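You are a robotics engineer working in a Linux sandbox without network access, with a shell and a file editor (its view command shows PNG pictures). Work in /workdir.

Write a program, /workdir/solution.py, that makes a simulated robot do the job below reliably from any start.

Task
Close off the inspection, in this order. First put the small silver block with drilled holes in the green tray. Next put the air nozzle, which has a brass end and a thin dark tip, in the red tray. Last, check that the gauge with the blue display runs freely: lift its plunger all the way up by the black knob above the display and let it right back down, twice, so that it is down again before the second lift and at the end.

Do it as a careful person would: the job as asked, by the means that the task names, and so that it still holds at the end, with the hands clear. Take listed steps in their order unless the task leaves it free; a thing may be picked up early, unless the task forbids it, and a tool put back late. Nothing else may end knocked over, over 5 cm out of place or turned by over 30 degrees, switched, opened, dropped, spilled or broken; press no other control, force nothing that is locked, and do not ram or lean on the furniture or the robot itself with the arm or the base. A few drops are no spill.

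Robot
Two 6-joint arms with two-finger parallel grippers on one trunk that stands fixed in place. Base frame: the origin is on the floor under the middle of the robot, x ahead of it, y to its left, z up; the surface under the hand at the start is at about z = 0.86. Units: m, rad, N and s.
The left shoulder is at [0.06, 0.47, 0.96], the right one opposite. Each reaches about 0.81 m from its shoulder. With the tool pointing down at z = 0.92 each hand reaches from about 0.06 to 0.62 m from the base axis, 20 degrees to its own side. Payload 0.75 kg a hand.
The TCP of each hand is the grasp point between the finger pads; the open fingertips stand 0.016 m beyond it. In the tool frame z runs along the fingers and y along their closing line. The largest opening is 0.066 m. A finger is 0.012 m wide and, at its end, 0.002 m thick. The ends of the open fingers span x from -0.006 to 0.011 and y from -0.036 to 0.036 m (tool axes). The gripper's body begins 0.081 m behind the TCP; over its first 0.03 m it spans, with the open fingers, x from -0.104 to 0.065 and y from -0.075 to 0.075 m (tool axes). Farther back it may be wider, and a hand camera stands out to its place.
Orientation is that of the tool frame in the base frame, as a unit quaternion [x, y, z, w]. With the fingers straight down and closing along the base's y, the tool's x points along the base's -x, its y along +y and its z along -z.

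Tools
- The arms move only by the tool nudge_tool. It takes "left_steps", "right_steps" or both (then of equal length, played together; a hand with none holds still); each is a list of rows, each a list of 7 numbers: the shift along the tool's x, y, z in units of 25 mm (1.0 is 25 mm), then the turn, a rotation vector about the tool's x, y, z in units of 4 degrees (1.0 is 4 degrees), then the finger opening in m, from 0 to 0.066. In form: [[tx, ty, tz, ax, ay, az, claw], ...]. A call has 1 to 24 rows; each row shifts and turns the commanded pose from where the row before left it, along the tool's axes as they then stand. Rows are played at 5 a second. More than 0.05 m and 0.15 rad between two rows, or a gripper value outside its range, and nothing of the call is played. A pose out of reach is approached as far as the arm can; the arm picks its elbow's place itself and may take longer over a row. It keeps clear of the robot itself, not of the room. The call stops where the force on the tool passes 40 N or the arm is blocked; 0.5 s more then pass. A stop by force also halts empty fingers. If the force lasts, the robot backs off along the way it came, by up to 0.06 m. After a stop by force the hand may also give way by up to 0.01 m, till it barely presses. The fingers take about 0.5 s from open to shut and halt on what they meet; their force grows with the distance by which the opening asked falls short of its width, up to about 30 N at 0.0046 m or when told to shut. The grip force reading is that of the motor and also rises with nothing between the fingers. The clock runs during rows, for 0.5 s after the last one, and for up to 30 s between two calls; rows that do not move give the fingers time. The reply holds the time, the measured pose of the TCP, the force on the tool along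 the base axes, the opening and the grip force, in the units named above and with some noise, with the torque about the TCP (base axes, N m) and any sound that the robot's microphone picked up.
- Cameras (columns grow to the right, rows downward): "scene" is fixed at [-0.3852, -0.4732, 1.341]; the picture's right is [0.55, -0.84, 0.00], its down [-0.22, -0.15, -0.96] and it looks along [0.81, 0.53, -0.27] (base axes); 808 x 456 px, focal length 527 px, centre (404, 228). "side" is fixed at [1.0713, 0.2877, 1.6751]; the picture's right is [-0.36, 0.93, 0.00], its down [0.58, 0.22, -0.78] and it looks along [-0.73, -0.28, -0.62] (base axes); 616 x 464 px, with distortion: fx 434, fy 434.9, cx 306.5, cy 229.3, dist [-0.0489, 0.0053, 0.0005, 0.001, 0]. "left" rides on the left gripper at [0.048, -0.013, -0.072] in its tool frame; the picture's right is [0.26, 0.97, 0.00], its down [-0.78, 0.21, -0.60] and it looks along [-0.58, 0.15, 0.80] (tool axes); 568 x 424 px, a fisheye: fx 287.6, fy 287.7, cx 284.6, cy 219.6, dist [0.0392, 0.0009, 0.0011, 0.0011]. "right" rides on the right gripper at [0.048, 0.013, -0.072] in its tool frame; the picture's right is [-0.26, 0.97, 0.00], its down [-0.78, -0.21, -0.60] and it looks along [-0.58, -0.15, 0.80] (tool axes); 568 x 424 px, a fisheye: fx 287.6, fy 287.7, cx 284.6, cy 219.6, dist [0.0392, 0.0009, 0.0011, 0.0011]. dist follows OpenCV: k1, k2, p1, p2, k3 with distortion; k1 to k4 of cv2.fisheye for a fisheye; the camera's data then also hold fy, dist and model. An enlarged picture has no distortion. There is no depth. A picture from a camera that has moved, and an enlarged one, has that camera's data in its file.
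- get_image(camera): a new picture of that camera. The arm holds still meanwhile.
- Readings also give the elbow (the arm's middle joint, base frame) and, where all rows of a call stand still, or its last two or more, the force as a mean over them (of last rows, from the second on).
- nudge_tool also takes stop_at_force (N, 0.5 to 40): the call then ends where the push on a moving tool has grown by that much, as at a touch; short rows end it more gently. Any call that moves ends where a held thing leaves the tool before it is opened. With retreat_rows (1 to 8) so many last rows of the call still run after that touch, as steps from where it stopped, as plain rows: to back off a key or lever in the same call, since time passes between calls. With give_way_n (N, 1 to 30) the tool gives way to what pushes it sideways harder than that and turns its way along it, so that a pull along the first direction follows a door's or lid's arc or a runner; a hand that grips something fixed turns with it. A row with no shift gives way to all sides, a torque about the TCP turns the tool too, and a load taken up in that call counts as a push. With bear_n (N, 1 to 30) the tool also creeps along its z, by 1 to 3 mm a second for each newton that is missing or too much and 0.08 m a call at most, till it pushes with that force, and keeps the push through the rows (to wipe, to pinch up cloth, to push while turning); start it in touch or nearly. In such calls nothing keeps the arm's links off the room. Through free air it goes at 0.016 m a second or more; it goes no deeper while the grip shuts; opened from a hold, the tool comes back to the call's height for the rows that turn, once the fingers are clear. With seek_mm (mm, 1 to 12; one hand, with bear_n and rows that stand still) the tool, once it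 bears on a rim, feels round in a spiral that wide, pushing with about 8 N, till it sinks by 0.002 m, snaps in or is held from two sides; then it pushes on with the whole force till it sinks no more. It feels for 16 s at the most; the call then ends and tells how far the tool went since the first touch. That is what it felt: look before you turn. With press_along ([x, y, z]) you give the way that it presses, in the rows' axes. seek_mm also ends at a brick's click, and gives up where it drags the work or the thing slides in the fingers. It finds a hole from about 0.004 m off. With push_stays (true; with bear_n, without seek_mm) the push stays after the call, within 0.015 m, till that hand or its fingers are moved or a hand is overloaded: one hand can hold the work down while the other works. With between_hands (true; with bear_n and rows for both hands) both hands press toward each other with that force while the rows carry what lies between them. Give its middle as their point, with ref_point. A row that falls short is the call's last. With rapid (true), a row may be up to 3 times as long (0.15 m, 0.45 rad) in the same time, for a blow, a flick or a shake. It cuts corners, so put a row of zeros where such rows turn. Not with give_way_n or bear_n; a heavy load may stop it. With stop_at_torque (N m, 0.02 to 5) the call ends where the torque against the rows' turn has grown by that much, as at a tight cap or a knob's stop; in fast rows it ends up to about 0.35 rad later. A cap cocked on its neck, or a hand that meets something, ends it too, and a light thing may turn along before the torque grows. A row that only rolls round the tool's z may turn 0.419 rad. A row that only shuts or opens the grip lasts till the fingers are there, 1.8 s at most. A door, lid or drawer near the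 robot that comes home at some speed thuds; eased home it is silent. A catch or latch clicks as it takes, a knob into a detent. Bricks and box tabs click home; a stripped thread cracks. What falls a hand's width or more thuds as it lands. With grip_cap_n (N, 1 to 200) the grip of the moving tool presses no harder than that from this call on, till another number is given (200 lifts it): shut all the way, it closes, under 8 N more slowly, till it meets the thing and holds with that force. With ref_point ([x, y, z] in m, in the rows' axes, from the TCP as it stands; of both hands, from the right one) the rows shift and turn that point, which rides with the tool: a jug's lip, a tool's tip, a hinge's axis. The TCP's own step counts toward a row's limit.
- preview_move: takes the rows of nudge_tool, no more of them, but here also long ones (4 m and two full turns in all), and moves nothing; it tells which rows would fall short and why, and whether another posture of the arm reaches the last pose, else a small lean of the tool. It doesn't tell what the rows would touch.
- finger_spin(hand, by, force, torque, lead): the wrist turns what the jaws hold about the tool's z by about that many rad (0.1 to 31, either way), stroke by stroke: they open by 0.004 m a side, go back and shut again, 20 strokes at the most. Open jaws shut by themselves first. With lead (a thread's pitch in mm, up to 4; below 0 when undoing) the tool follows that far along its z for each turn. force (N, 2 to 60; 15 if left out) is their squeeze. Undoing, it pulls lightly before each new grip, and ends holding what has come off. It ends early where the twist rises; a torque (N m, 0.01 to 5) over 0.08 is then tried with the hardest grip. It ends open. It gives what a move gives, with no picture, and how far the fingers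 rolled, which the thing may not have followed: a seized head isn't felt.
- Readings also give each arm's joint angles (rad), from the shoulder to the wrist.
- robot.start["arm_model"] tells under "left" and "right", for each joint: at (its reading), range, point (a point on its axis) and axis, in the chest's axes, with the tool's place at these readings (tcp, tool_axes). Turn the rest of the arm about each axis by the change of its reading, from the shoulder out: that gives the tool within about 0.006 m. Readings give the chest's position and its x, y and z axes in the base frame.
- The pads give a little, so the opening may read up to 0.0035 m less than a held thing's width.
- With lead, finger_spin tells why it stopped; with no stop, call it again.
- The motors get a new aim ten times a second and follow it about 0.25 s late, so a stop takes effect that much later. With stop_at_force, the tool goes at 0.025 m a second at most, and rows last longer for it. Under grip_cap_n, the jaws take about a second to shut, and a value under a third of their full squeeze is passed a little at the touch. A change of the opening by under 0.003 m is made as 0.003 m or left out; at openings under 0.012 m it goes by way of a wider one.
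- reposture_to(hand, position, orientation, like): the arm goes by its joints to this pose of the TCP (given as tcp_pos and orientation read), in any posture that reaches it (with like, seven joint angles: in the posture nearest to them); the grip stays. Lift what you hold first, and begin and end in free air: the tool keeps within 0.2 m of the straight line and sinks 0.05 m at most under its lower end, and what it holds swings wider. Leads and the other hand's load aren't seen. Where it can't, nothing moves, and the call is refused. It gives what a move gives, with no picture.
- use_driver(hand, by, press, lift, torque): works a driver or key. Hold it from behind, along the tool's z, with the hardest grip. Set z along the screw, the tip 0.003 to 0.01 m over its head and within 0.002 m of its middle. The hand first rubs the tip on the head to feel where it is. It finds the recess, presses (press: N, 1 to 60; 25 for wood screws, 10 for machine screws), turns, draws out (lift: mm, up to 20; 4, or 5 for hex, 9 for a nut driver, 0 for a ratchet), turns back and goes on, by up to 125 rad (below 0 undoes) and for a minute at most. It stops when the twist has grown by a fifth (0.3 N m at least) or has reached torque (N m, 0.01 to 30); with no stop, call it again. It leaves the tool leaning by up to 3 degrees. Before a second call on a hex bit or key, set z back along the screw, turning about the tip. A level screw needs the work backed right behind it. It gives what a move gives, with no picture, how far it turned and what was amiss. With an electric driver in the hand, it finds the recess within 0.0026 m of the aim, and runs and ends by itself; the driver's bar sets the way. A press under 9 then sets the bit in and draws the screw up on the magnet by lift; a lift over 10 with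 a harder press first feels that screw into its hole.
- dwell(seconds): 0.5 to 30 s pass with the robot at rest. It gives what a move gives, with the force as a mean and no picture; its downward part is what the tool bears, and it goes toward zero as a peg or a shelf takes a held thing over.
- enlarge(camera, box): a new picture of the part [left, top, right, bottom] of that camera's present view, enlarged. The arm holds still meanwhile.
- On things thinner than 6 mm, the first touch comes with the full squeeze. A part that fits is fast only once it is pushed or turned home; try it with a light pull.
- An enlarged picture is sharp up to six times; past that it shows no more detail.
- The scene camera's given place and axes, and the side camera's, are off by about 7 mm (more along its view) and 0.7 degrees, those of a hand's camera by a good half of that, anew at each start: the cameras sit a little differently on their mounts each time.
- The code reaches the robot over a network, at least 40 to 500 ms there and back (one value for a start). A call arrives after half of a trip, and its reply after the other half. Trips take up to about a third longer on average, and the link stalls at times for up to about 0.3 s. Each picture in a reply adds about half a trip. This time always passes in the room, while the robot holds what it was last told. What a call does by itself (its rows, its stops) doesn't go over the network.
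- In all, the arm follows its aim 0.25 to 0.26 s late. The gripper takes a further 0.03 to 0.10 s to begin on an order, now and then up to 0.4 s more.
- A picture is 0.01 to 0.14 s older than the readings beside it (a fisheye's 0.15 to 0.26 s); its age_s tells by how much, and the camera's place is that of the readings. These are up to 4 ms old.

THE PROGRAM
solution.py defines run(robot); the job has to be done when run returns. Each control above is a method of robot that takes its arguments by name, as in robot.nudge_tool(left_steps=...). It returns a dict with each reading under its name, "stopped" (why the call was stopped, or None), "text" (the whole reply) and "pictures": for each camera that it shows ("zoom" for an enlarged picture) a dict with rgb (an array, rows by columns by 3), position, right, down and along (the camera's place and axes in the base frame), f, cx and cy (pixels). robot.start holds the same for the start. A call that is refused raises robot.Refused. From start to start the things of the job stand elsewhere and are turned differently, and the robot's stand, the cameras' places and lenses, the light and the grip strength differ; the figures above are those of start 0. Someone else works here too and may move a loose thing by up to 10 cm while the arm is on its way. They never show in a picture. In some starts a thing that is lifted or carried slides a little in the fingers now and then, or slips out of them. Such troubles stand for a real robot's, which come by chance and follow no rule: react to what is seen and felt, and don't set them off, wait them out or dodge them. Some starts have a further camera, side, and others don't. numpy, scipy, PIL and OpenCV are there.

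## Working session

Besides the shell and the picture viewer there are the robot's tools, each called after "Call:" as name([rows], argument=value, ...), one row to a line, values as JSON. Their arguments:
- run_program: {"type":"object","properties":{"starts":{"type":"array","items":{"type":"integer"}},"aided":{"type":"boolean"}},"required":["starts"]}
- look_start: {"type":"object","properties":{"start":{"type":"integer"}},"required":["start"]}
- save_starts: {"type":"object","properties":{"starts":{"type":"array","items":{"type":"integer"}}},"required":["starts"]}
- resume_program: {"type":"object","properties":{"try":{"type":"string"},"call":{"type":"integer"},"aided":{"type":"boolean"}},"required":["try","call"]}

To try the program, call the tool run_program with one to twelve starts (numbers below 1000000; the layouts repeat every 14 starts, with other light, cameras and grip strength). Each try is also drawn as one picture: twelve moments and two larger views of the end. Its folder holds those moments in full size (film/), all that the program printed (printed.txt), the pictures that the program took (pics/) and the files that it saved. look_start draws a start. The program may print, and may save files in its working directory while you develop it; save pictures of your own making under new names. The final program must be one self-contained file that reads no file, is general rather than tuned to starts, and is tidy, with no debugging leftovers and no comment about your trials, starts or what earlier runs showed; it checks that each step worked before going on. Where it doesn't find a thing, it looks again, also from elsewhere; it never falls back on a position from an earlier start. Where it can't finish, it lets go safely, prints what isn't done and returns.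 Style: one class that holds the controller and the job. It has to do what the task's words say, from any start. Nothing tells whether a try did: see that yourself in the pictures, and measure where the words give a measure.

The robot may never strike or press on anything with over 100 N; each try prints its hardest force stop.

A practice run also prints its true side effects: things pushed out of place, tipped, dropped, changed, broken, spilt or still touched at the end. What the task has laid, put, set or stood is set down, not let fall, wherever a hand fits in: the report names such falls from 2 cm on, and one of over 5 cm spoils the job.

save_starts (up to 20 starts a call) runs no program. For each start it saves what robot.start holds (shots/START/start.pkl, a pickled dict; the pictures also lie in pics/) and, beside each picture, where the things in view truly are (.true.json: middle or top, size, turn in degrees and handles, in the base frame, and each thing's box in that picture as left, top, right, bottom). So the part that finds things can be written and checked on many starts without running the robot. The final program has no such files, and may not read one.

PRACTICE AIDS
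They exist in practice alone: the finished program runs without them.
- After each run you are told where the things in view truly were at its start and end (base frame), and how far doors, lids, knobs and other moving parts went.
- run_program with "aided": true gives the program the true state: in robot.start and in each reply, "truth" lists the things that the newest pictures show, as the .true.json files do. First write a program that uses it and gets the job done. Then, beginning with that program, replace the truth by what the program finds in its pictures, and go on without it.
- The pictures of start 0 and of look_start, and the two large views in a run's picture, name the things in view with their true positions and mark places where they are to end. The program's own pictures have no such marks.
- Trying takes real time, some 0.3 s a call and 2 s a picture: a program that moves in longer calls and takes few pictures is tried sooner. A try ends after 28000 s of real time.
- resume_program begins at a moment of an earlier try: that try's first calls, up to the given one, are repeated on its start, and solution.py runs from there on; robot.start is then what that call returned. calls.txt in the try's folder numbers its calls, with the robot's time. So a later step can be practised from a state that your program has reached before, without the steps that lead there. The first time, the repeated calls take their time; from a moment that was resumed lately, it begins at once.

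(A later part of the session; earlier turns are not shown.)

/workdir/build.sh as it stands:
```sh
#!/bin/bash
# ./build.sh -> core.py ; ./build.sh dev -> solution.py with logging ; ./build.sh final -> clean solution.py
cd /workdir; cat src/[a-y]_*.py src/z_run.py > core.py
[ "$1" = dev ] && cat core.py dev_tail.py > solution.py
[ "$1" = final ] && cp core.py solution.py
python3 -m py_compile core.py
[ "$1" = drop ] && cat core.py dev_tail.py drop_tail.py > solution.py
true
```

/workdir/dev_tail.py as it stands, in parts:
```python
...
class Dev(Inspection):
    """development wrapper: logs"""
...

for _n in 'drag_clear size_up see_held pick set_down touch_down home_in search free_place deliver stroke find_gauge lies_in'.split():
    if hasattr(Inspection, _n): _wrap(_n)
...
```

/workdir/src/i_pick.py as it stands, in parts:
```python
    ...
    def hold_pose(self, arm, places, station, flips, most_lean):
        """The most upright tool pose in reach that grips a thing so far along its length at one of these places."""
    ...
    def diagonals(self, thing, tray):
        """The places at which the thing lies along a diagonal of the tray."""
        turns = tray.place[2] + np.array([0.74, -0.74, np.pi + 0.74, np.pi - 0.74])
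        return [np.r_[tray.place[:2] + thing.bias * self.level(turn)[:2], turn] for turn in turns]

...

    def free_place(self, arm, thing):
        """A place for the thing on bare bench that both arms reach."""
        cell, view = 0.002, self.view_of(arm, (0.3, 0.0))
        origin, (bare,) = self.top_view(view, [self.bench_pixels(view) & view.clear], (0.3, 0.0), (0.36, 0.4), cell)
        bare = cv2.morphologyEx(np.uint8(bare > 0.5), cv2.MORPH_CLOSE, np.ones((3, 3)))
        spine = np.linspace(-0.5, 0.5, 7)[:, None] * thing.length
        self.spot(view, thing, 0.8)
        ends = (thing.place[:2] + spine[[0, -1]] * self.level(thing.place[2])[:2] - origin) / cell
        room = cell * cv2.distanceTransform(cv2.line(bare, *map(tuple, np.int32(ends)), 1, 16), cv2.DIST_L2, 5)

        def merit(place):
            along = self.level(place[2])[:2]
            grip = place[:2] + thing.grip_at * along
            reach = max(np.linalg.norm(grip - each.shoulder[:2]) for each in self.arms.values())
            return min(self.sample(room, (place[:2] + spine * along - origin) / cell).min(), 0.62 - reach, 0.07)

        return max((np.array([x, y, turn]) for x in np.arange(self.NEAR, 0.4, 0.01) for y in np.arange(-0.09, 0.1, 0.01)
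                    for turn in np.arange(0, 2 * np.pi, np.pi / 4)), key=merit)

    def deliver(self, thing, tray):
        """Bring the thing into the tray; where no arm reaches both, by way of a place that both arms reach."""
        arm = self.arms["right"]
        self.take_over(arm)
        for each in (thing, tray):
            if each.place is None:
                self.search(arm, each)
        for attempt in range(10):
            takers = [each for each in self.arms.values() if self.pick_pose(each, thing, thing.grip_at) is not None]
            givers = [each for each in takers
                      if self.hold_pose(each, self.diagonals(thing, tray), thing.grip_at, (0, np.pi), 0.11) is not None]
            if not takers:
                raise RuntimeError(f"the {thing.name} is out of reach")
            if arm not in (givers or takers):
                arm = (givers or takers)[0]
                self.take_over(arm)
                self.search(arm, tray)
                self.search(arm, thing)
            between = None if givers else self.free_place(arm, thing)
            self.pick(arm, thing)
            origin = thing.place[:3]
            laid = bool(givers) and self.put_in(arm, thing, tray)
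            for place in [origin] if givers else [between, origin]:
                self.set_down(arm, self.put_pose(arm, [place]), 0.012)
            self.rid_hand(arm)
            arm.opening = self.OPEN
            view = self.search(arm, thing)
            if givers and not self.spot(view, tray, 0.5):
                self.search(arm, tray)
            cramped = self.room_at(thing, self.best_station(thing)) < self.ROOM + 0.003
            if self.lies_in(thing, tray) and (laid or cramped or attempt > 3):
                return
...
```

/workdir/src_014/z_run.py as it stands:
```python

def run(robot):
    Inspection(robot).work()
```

View /workdir/v/a.png

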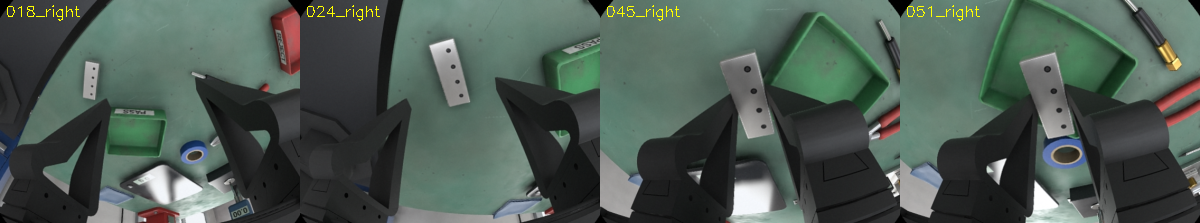

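View /workdir/v/b.png

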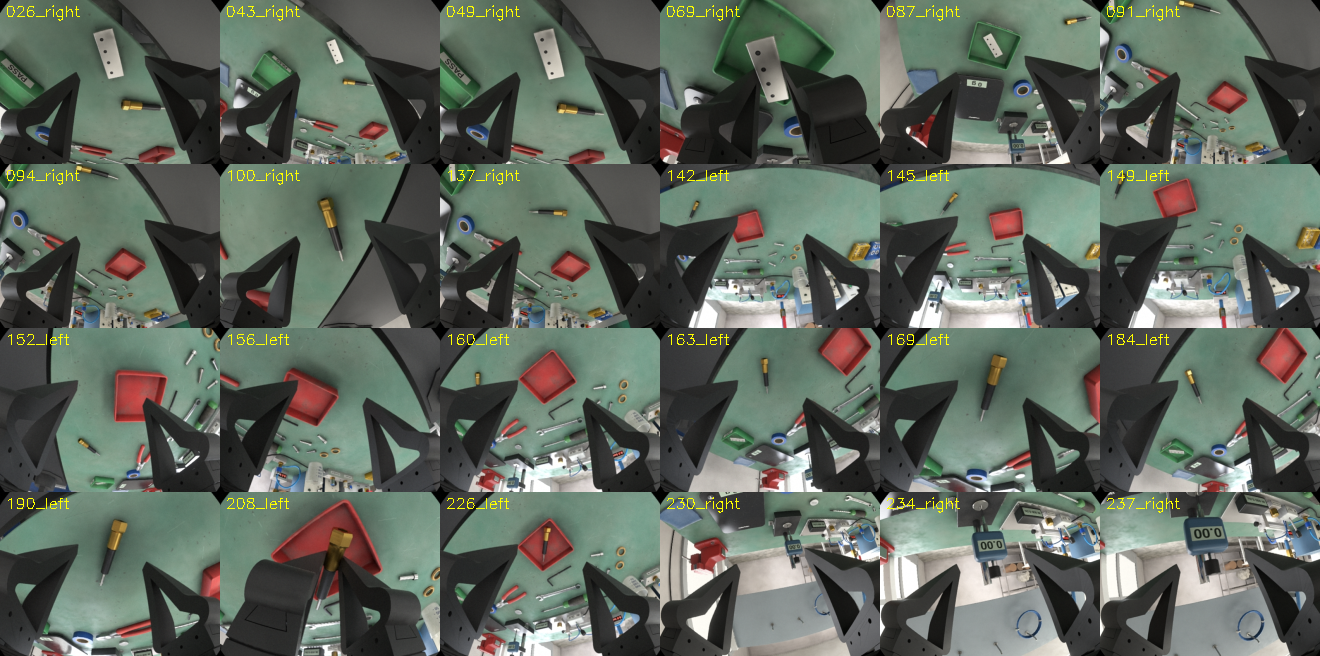

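View /workdir/v/c.png

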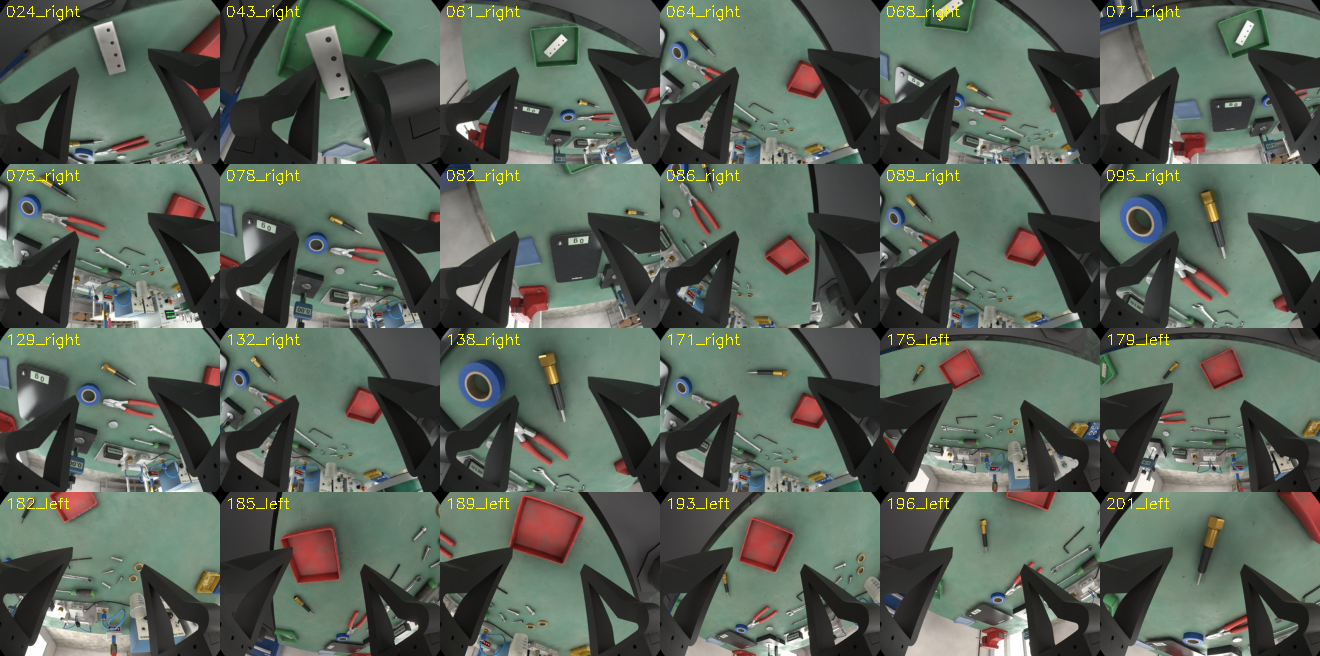

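```bash
cd /workdir; cp solution.py final_016.py; ./build.sh dev
```

```text
(no output)
```

Call:
run_program(starts=[315], aided=true)

```text
start 315: the program ran to its end; ended at 335 s after 296 calls; force stops 0; side effects: none; picture: runs/017_start315/film.png
truly, at the start (base frame, m): drilled aluminium block middle [0.234, -0.002, 0.866], turned 175.0 degrees; green pass tray middle [0.268, -0.342, 0.875], turned -70.0 degrees; brass air nozzle middle [0.44, -0.155, 0.867], turned 83.0 degrees; red reject tray middle [0.295, 0.143, 0.875], turned 119.0 degrees; gauge plunger middle [0.7, -0.19, 0.985], slid to -0.0 (shut 0.0, open 0.04); parts scale tare button middle [0.514, -0.415, 0.879], slid to -0.0 (shut 0.0, open 0.002); scorched ring middle [0.51, 0.36, 0.863], turned -90.0 degrees; blue rag middle [0.549, -0.544, 0.863], its own corners [[0.49, -0.495, 0.861], [0.489, -0.5, 0.863], [0.491, -0.501, 0.865], [0.494, -0.496, 0.866]], 27% lying open; socket screw middle [0.485, 0.279, 0.865], turned -102.0 degrees; scorched ring middle [0.56, 0.348, 0.863], turned -90.0 degrees; parts scale middle [0.6, -0.36, 0.869], turned -90.0 degrees; spring clip middle [0.515, 0.696, 0.866], turned -85.0 degrees; socket screw middle [0.537, 0.254, 0.865], turned -66.0 degrees; socket screw middle [0.572, 0.298, 0.865], turned -21.0 degrees; spring clip middle [0.532, 0.698, 0.866], turned 88.0 degrees; push-in fitting middle [0.67, 0.49, 0.91], turned -90.0 degrees
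truly, at the end (base frame, m): drilled aluminium block middle [0.267, -0.344, 0.87], turned 153.0 degrees; green pass tray middle [0.268, -0.346, 0.875], turned -69.0 degrees; brass air nozzle middle [0.298, 0.141, 0.871], turned -19.0 degrees; red reject tray middle [0.296, 0.142, 0.875], turned 119.0 degrees; gauge plunger middle [0.7, -0.19, 0.985], slid to -0.0 (shut 0.0, open 0.04); parts scale tare button middle [0.514, -0.415, 0.879], slid to -0.0 (shut 0.0, open 0.002); scorched ring middle [0.51, 0.36, 0.863], turned -90.0 degrees; blue rag middle [0.549, -0.544, 0.863], its own corners [[0.49, -0.495, 0.861], [0.489, -0.5, 0.863], [0.491, -0.501, 0.865], [0.494, -0.496, 0.866]], 27% lying open; socket screw middle [0.485, 0.279, 0.865], turned -102.0 degrees; scorched ring middle [0.56, 0.348, 0.863], turned -90.0 degrees; spring clip middle [0.515, 0.696, 0.866], turned -85.0 degrees; parts scale middle [0.6, -0.36, 0.869], turned -90.0 degrees; spring clip middle [0.532, 0.698, 0.866], turned 88.0 degrees; socket screw middle [0.572, 0.298, 0.865], turned -21.0 degrees; socket screw middle [0.537, 0.254, 0.865], turned -66.0 degrees; push-in fitting middle [0.67, 0.49, 0.91], turned -90.0 degrees
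truly, parts that move: gauge plunger slides from 0 (shut) to 40 (open) mm: -0 at the start, -0 to 40 on the way, -0 at the end; parts scale tare button slides from 0 (shut) to 2 (open) mm: -0 at the start, -0 to -0 on the way, -0 at the end; throttle knob turns from -90 (shut) to 90 (open) degrees: 90 at the start, 90 to 90 on the way, 90 at the end; test cylinder rod slides from 0 (shut) to 60 (open) mm: 0 at the start, 0 to 0 on the way, 0 at the end; hand valve lever turns from -20 (shut) to 20 (open) degrees: -20 at the start, -20 to -20 on the way, -20 at the end
The inspection is closed off.
```

```bash
cd /workdir; grep -v "send" runs/017_start315/dev.txt | awk '$1>80 && $1<200' | cut -c1-150 | head -90
```

```text
  81.5 look 13
  81.5  spot 13 red tray False None truth [0.295, 0.143, 0.875] 2.08 0
  85.7 look 14
  85.7  spot 14 red tray False None truth [0.295, 0.143, 0.875] 2.08 0
  88.5 look 15
  88.5  spot 15 red tray False None truth [0.295, 0.143, 0.875] 2.08 0
  91.5 look 16
  91.5  spot 16 red tray False None truth [0.295, 0.143, 0.875] 2.08 0
  95.8 look 17
  95.8  spot 17 red tray True [0.2946, 0.1436, 2.1] truth [0.295, 0.143, 0.875] 2.08 0
  95.8 <search 
  95.8 >free_place right nozzle
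  98.2 look 18
  98.2  spot 18 nozzle True [0.4392, -0.1565, 1.4513] truth [0.44, -0.155, 0.867] 1.45 3
  98.2 <free_place [0.32, -0.01, 3.927]
  98.2 >pick right nozzle
  98.2 >home_in right nozzle  
 103.3 look 19
 103.3  spot 19 green tray False [0.2667, -0.3463, 1.9256] truth [0.268, -0.346, 0.875] -1.2 0
 103.3  spot 19 red tray False [0.2946, 0.1436, 2.1] truth [0.295, 0.143, 0.875] 2.08 0
 103.3  spot 19 nozzle True [0.4392, -0.1535, 1.4431] truth [0.44, -0.155, 0.867] 1.45 3
 103.3 <home_in [0.4369, -0.1714, 0.876]
 103.3 >touch_down right 
 111.5 <touch_down 0.0009
 115.4 <pick None
 115.4 >set_down right  
 115.4 <set_down False
 115.4 >set_down right  
 115.4 >hover sag 0.0494
 116.2 <hover
 116.2 >touch_down right 
 126.4 <touch_down 0.001
 130.5 <set_down True
 130.5 >search right nozzle
 133.1 look 20
 133.1  spot 20 nozzle True [0.4358, -0.1545, 1.4513] truth [0.437, -0.155, 0.867] 1.43 31
 133.1 <search 
 133.1 >lies_in nozzle red tray
 133.1 <lies_in False
 133.1 >free_place right nozzle
 136.1 look 21
 136.1  spot 21 nozzle True [0.436, -0.1558, 1.4231] truth [0.437, -0.155, 0.867] 1.43 31
 136.1 <free_place [0.31, -0.04, 5.4978]
 136.1 >pick right nozzle
 136.1 >home_in right nozzle  
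 141.1 look 22
 141.1  spot 22 green tray False [0.2667, -0.3463, 1.9256] truth [0.268, -0.346, 0.875] -1.2 0
 141.1  spot 22 red tray False [0.2946, 0.1436, 2.1] truth [0.295, 0.143, 0.875] 2.08 0
 141.1  spot 22 nozzle True [0.4362, -0.1538, 1.435] truth [0.437, -0.155, 0.867] 1.43 31
 141.1 <home_in [0.4338, -0.1716, 0.876]
 141.1 >touch_down right 
 149.3 <touch_down 0.0008
 153.3 <pick None
 153.3 >set_down right  
 153.3 >hover sag 0.0494
 158.8 <hover
 158.8 >touch_down right 
 166.2 <touch_down 0.0013
 170.8 <set_down True
 170.8 >set_down right  
 170.8 <set_down False
 170.8 >search right nozzle
 175.0 look 23
 175.0  spot 23 nozzle True [0.3096, -0.0402, 5.5012] truth [0.31, -0.04, 0.867] -0.79 29
 175.0 <search 
 175.0 >lies_in nozzle red tray
 175.0 <lies_in False
 181.8 look 24
 184.3 look 25
 187.2 look 26
 190.9 look 27
 195.6 look 28
 195.6 calib left True [-0.0, 0.0, 0.3, -3.5, 1.2, -3.0] rise -0.0001 mount [0.0021, 0.0035, 0.001]
 195.6  spot 24 nozzle True [0.3001, -0.0487, 5.5012]
 195.6  spot 24 red tray True [0.2874, 0.1342, 2.035]
 195.6  spot 25 nozzle True [0.2987, -0.0482, 5.5012]
 195.6  spot 25 red tray True [0.2868, 0.1347, 2.0512]
 195.6  spot 26 nozzle True [0.2997, -0.0485, 5.5012]
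 195.6  spot 27 nozzle True [0.3003, -0.0513, 5.5094]
 195.6  spot 27 red tray True [0.2867, 0.1339, 2.0675]
 195.6  spot 28 red tray True [0.2861, 0.1345, 2.0512]
 195.6 >search left red tray
```

```bash
cd /workdir; python3 - <<'EOF'
def sub(path, old, new):
    s = open(path).read()
    assert s.count(old) == 1, (path, old, s.count(old))
    open(path, 'w').write(s.replace(old, new))
p='src/i_pick.py'
sub(p, '''    def free_place(self, arm, thing):
        """A place for the thing on bare bench that both arms reach."""
''', '''    def free_places(self, arm, thing):
        """The best few places for the thing on bare bench that both arms reach, each at another turn."""
''')
sub(p, '''        return max((np.array([x, y, turn]) for x in np.arange(self.NEAR, 0.4, 0.01) for y in np.arange(-0.09, 0.1, 0.01)
                    for turn in np.arange(0, 2 * np.pi, np.pi / 4)), key=merit)
''', '''        points = [(x, y) for x in np.arange(self.NEAR, 0.4, 0.01) for y in np.arange(-0.09, 0.1, 0.01)]
        places = [max((np.r_[point, turn] for point in points), key=merit) for turn in np.arange(8) * np.pi / 4]
        return sorted(places, key=merit, reverse=True)[:3]

    def arms_for(self, thing, tray):
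        """The arms that can lay the thing in the tray with the hand nearly upright or, failing any, leaning."""
        for lean in (0.11, 0.3):
            arms = [arm for arm in self.arms.values()
                    if self.hold_pose(arm, self.diagonals(thing, tray), thing.grip_at, (0, np.pi), lean) is not None]
            if arms:
                return arms
        raise RuntimeError(f"the {tray.name} is out of reach")
''')
sub(p, '''            givers = [each for each in takers
                      if self.hold_pose(each, self.diagonals(thing, tray), thing.grip_at, (0, np.pi), 0.11) is not None]
''', '''            givers = [each for each in self.arms_for(thing, tray) if each in takers]
''')
sub(p, '''            between = None if givers else self.free_place(arm, thing)
''', '''            between = [] if givers else self.free_places(arm, thing)
''')
sub(p, '''            for place in [origin] if givers else [between, origin]:
''', '''            for place in [*between, origin]:
''')
sub('dev_tail.py', 'search free_place deliver', 'search free_places deliver')
EOF
cat > lean_tail.py <<'EOF'


def _arms_for(self, thing, tray):
    """test: make the right arm reach far with a leaning hand"""
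    arms = [arm for arm in self.arms.values()
            if self.hold_pose(arm, self.diagonals(thing, tray), thing.grip_at, (0, np.pi), 0.3) is not None]
    return arms


if LEAN_TEST:
    Dev.arms_for = _arms_for
    Dev.check_gauge = lambda self: None
EOF
./build.sh dev; awk 'length > 120 {print FILENAME": "FNR": "length}' src/*.py; sed -n '/def deliver/,$p' src/i_pick.py
```

```text
    def deliver(self, thing, tray):
        """Bring the thing into the tray; where no arm reaches both, by way of a place that both arms reach."""
        arm = self.arms["right"]
        self.take_over(arm)
        for each in (thing, tray):
            if each.place is None:
                self.search(arm, each)
        for attempt in range(10):
            takers = [each for each in self.arms.values() if self.pick_pose(each, thing, thing.grip_at) is not None]
            givers = [each for each in self.arms_for(thing, tray) if each in takers]
            if not takers:
                raise RuntimeError(f"the {thing.name} is out of reach")
            if arm not in (givers or takers):
                arm = (givers or takers)[0]
                self.take_over(arm)
                self.search(arm, tray)
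                self.search(arm, thing)
            between = [] if givers else self.free_places(arm, thing)
            self.pick(arm, thing)
            origin = thing.place[:3]
            laid = bool(givers) and self.put_in(arm, thing, tray)
            for place in [*between, origin]:
                self.set_down(arm, self.put_pose(arm, [place]), 0.012)
            self.rid_hand(arm)
            arm.opening = self.OPEN
            view = self.search(arm, thing)
            if givers and not self.spot(view, tray, 0.5):
                self.search(arm, tray)
            cramped = self.room_at(thing, self.best_station(thing)) < self.ROOM + 0.003
            if self.lies_in(thing, tray) and (laid or cramped or attempt > 3):
                return
        raise RuntimeError(f"the {thing.name} could not be brought there")
```

Call:
run_program(starts=[315,309], aided=true)

```text
start 315: the program ran to its end; ended at 284 s after 251 calls; force stops 0; side effects: none; picture: runs/018_start315/film.png
truly, at the start (base frame, m): drilled aluminium block middle [0.234, -0.002, 0.866], turned 175.0 degrees; green pass tray middle [0.268, -0.342, 0.875], turned -70.0 degrees; brass air nozzle middle [0.44, -0.155, 0.867], turned 83.0 degrees; red reject tray middle [0.295, 0.143, 0.875], turned 119.0 degrees; gauge plunger middle [0.7, -0.19, 0.985], slid to -0.0 (shut 0.0, open 0.04); parts scale tare button middle [0.514, -0.415, 0.879], slid to -0.0 (shut 0.0, open 0.002); scorched ring middle [0.51, 0.36, 0.863], turned -90.0 degrees; blue rag middle [0.549, -0.544, 0.863], its own corners [[0.49, -0.495, 0.861], [0.489, -0.5, 0.863], [0.491, -0.501, 0.865], [0.494, -0.496, 0.866]], 27% lying open; socket screw middle [0.485, 0.279, 0.865],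 turned -102.0 degrees; scorched ring middle [0.56, 0.348, 0.863], turned -90.0 degrees; parts scale middle [0.6, -0.36, 0.869], turned -90.0 degrees; spring clip middle [0.515, 0.696, 0.866], turned -85.0 degrees; socket screw middle [0.537, 0.254, 0.865], turned -66.0 degrees; socket screw middle [0.572, 0.298, 0.865], turned -21.0 degrees; spring clip middle [0.532, 0.698, 0.866], turned 88.0 degrees; push-in fitting middle [0.67, 0.49, 0.91], turned -90.0 degrees
truly, at the end (base frame, m): drilled aluminium block middle [0.264, -0.346, 0.87], turned 153.0 degrees; green pass tray middle [0.263, -0.346, 0.875], turned -70.0 degrees; brass air nozzle middle [0.292, 0.152, 0.871], turned 77.0 degrees; red reject tray middle [0.29, 0.147, 0.875], turned 119.0 degrees; gauge plunger middle [0.7, -0.19, 0.985], slid to -0.0 (shut 0.0, open 0.04); parts scale tare button middle [0.514, -0.415, 0.879], slid to -0.0 (shut 0.0, open 0.002); scorched ring middle [0.51, 0.36, 0.863], turned -90.0 degrees; blue rag middle [0.549, -0.544, 0.863], its own corners [[0.49, -0.495, 0.861], [0.489, -0.5, 0.863], [0.491, -0.501, 0.865], [0.494, -0.496, 0.866]], 27% lying open; socket screw middle [0.485, 0.279, 0.865], turned -102.0 degrees; scorched ring middle [0.56, 0.348, 0.863], turned -90.0 degrees; spring clip middle [0.515, 0.696, 0.866], turned -85.0 degrees; parts scale middle [0.6, -0.36, 0.869], turned -90.0 degrees; spring clip middle [0.532, 0.698, 0.866], turned 88.0 degrees; socket screw middle [0.572, 0.298, 0.865], turned -21.0 degrees; socket screw middle [0.537, 0.254, 0.865], turned -66.0 degrees
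truly, parts that move: gauge plunger slides from 0 (shut) to 40 (open) mm: -0 at the start, -0 to 40 on the way, -0 at the end; parts scale tare button slides from 0 (shut) to 2 (open) mm: -0 at the start, -0 to -0 on the way, -0 at the end; throttle knob turns from -90 (shut) to 90 (open) degrees: 90 at the start, 90 to 90 on the way, 90 at the end; test cylinder rod slides from 0 (shut) to 60 (open) mm: 0 at the start, 0 to 0 on the way, 0 at the end; hand valve lever turns from -20 (shut) to 20 (open) degrees: -20 at the start, -20 to -20 on the way, -20 at the end
The inspection is closed off.

start 309: the program ran to its end; ended at 411 s after 277 calls; force stops 1, the hardest at 40 N; side effects: none; picture: runs/018_start309/film.png
truly, at the start (base frame, m): drilled aluminium block middle [0.234, -0.223, 0.866], turned 57.0 degrees; green pass tray middle [0.395, -0.328, 0.875], turned -99.0 degrees; brass air nozzle middle [0.259, -0.108, 0.867], turned 120.0 degrees; red reject tray middle [0.393, 0.161, 0.875], turned 101.0 degrees; gauge plunger middle [0.7, -0.19, 0.985], slid to -0.0 (shut 0.0, open 0.04); parts scale tare button middle [0.514, -0.415, 0.879], slid to -0.0 (shut 0.0, open 0.002); scorched ring middle [0.51, 0.36, 0.863], turned -90.0 degrees; blue rag middle [0.549, -0.544, 0.863], its own corners [[0.49, -0.495, 0.861], [0.489, -0.5, 0.863], [0.491, -0.501, 0.865], [0.494, -0.496, 0.866]], 27% lying open; socket screw middle [0.485, 0.279, 0.865], turned -102.0 degrees; scorched ring middle [0.56, 0.348, 0.863], turned -90.0 degrees; parts scale middle [0.6, -0.36, 0.869], turned -90.0 degrees; socket screw middle [0.572, 0.298, 0.865], turned -21.0 degrees; socket screw middle [0.537, 0.254, 0.865], turned -66.0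 degrees; spring clip middle [0.532, 0.698, 0.866], turned 88.0 degrees; push-in fitting middle [0.67, 0.49, 0.91], turned -90.0 degrees; insulating tape middle [0.52, -0.21, 0.869], turned -90.0 degrees
truly, at the end (base frame, m): drilled aluminium block middle [0.392, -0.328, 0.87], turned 38.0 degrees; green pass tray middle [0.391, -0.329, 0.875], turned -99.0 degrees; brass air nozzle middle [0.39, 0.166, 0.871], turned -39.0 degrees; red reject tray middle [0.388, 0.166, 0.875], turned 99.0 degrees; gauge plunger middle [0.7, -0.19, 0.985], slid to -0.0 (shut 0.0, open 0.04); parts scale tare button middle [0.514, -0.415, 0.879], slid to -0.0 (shut 0.0, open 0.002); scorched ring middle [0.51, 0.36, 0.863], turned -90.0 degrees; socket screw middle [0.485, 0.279, 0.865], turned -102.0 degrees; blue rag middle [0.549, -0.544, 0.863], its own corners [[0.49, -0.495, 0.861], [0.489, -0.5, 0.863], [0.491, -0.501, 0.865], [0.494, -0.496, 0.866]], 27% lying open; scorched ring middle [0.56, 0.348, 0.863], turned -90.0 degrees; socket screw middle [0.572, 0.298, 0.865], turned -21.0 degrees; socket screw middle [0.537, 0.254, 0.865], turned -66.0 degrees; parts scale middle [0.6, -0.36, 0.869], turned -90.0 degrees; push-in fitting middle [0.67, 0.49, 0.91], turned -90.0 degrees
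truly, parts that move: gauge plunger slides from 0 (shut) to 40 (open) mm: -0 at the start, -0 to 40 on the way, -0 at the end; parts scale tare button slides from 0 (shut) to 2 (open) mm: -0 at the start, -0 to -0 on the way, -0 at the end; throttle knob turns from -90 (shut) to 90 (open) degrees: 90 at the start, 90 to 90 on the way, 90 at the end; test cylinder rod slides from 0 (shut) to 60 (open) mm: 0 at the start, 0 to 0 on the way, 0 at the end; hand valve lever turns from -20 (shut) to 20 (open) degrees: -20 at the start, -20 to -20 on the way, -20 at the end
The inspection is closed off.
```

```bash
cd /workdir; python3 ev.py 'runs/018*' 130; grep -h "run_to_stop" runs/018*/dev.txt | sed 's/\[[^]]*\]//' | cut -c1-110; cat core.py dev_tail.py > solution.py; echo "LEAN_TEST = True" >> solution.py; cat lean_tail.py >> solution.py; python3 -m py_compile solution.py
```

```text
== 018_start309 picks 4 searches 7 strokes [40, 41] gaps [2, 2, 1, 1, 1, 1, 0]
   209.3    send l 7 op 0.000 p [0.362, 0.108, 0.931] w 0.000 F [5.9, -5.0, 3.1] row 6 (left hand): the held thing left the tool; the
   217.9  spot 22 nozzle False [0.362, 0.108, 0.782] truth [0.352, 0.054, 0.867] 0.45 30
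   371.5    send r 3 op 0.000 p [0.698, -0.184, 1.085] w 0.020 F [11.3, 7.5, 6.1] row 3 (right hand): FORCE at 40 N (the readings are
   carry z 25/27/23 22/24/22 27/32/13/22/22 29/35/29 sag 052
   trays green 4mm@83.1 red 7mm@213.0 red 5mm@272.2
== 018_start315 picks 3 searches 6 strokes [40, 40] gaps [1, 2, 1, 1, 0, 1]
   carry z 24/32/28 26/45/23 18/32/28 sag 054
   trays green 6mm@58.7 red 6mm@188.6
 316.9 <run_to_stop 0.0405  0.04
 338.6 <run_to_stop 0.0406  -0.0
 378.8 <run_to_stop 0.0409  0.04
 398.9 <run_to_stop 0.0411  -0.0
 221.4 <run_to_stop 0.0404  0.04
 235.2 <run_to_stop 0.0407  -0.0
 261.2 <run_to_stop 0.0403  0.04
 275.1 <run_to_stop 0.0404  -0.0
```

Call:
run_program(starts=[332], aided=true)

```text
start 332: the program ran to its end; ended at 159 s after 116 calls; force stops 0; side effects: none; picture: runs/019_start332/film.png
truly, at the start (base frame, m): drilled aluminium block middle [0.246, -0.236, 0.866], turned -71.0 degrees; green pass tray middle [0.368, -0.453, 0.875], turned -131.0 degrees; brass air nozzle middle [0.406, -0.143, 0.867], turned -30.0 degrees; red reject tray middle [0.332, 0.091, 0.875], turned -165.0 degrees; gauge plunger middle [0.7, -0.29, 0.985], slid to -0.0 (shut 0.0, open 0.04); parts scale tare button middle [0.514, -0.515, 0.879], slid to -0.0 (shut 0.0, open 0.002); spring clip middle [0.532, 0.598, 0.866], turned 88.0 degrees; insulating tape middle [0.52, -0.31, 0.869], turned -90.0 degrees; spring clip middle [0.55, 0.6, 0.866], turned -92.0 degrees; yellow clip tray middle [0.55, 0.62, 0.875], turned -90.0 degrees; spring clip middle [0.532, 0.645, 0.866], turned -89.0 degrees; parts scale middle [0.6, -0.46, 0.869], turned -90.0 degrees; spring clip middle [0.568, 0.598, 0.866], turned -87.0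 degrees; scorched ring middle [0.51, 0.26, 0.863], turned -90.0 degrees; blue rag middle [0.549, -0.644, 0.863], its own corners [[0.49, -0.595, 0.861], [0.489, -0.6, 0.863], [0.491, -0.601, 0.865], [0.494, -0.596, 0.866]], 27% lying open; spring clip middle [0.55, 0.647, 0.866], turned -85.0 degrees
truly, at the end (base frame, m): drilled aluminium block middle [0.36, -0.452, 0.87], turned -89.0 degrees; green pass tray middle [0.357, -0.453, 0.875], turned -131.0 degrees; brass air nozzle middle [0.336, 0.086, 0.871], turned 60.0 degrees; red reject tray middle [0.334, 0.085, 0.875], turned -165.0 degrees; gauge plunger middle [0.7, -0.29, 0.985], slid to -0.0 (shut 0.0, open 0.04); parts scale tare button middle [0.514, -0.515, 0.879], slid to -0.0 (shut 0.0, open 0.002); spring clip middle [0.532, 0.598, 0.866], turned 88.0 degrees; spring clip middle [0.55, 0.6, 0.866], turned -92.0 degrees; yellow clip tray middle [0.55, 0.62, 0.875], turned -90.0 degrees; insulating tape middle [0.52, -0.31, 0.869], turned -90.0 degrees; spring clip middle [0.532, 0.645, 0.866], turned -89.0 degrees; spring clip middle [0.568, 0.598, 0.866], turned -87.0 degrees; scorched ring middle [0.51, 0.26, 0.863], turned -90.0 degrees; spring clip middle [0.55, 0.647, 0.866], turned -85.0 degrees; parts scale middle [0.6, -0.46, 0.869], turned -90.0 degrees; spring clip middle [0.586, 0.601, 0.866], turned 86.0 degrees
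truly, parts that move: gauge plunger slides from 0 (shut) to 40 (open) mm: -0 at the start, -0 to -0 on the way, -0 at the end; parts scale tare button slides from 0 (shut) to 2 (open) mm: -0 at the start, -0 to -0 on the way, -0 at the end; throttle knob turns from -90 (shut) to 90 (open) degrees: 90 at the start, 90 to 90 on the way, 90 at the end
The inspection is closed off.
```

```bash
cd /workdir; ./build.sh final; grep -c "Dev\|LEAN_TEST" solution.py; tail -3 solution.py; md5sum solution.py; cp solution.py final_020.py
```

```text
0

def run(robot):
    Inspection(robot).work()
69949c5457eeb294c8902f2f7475c351  solution.py
```

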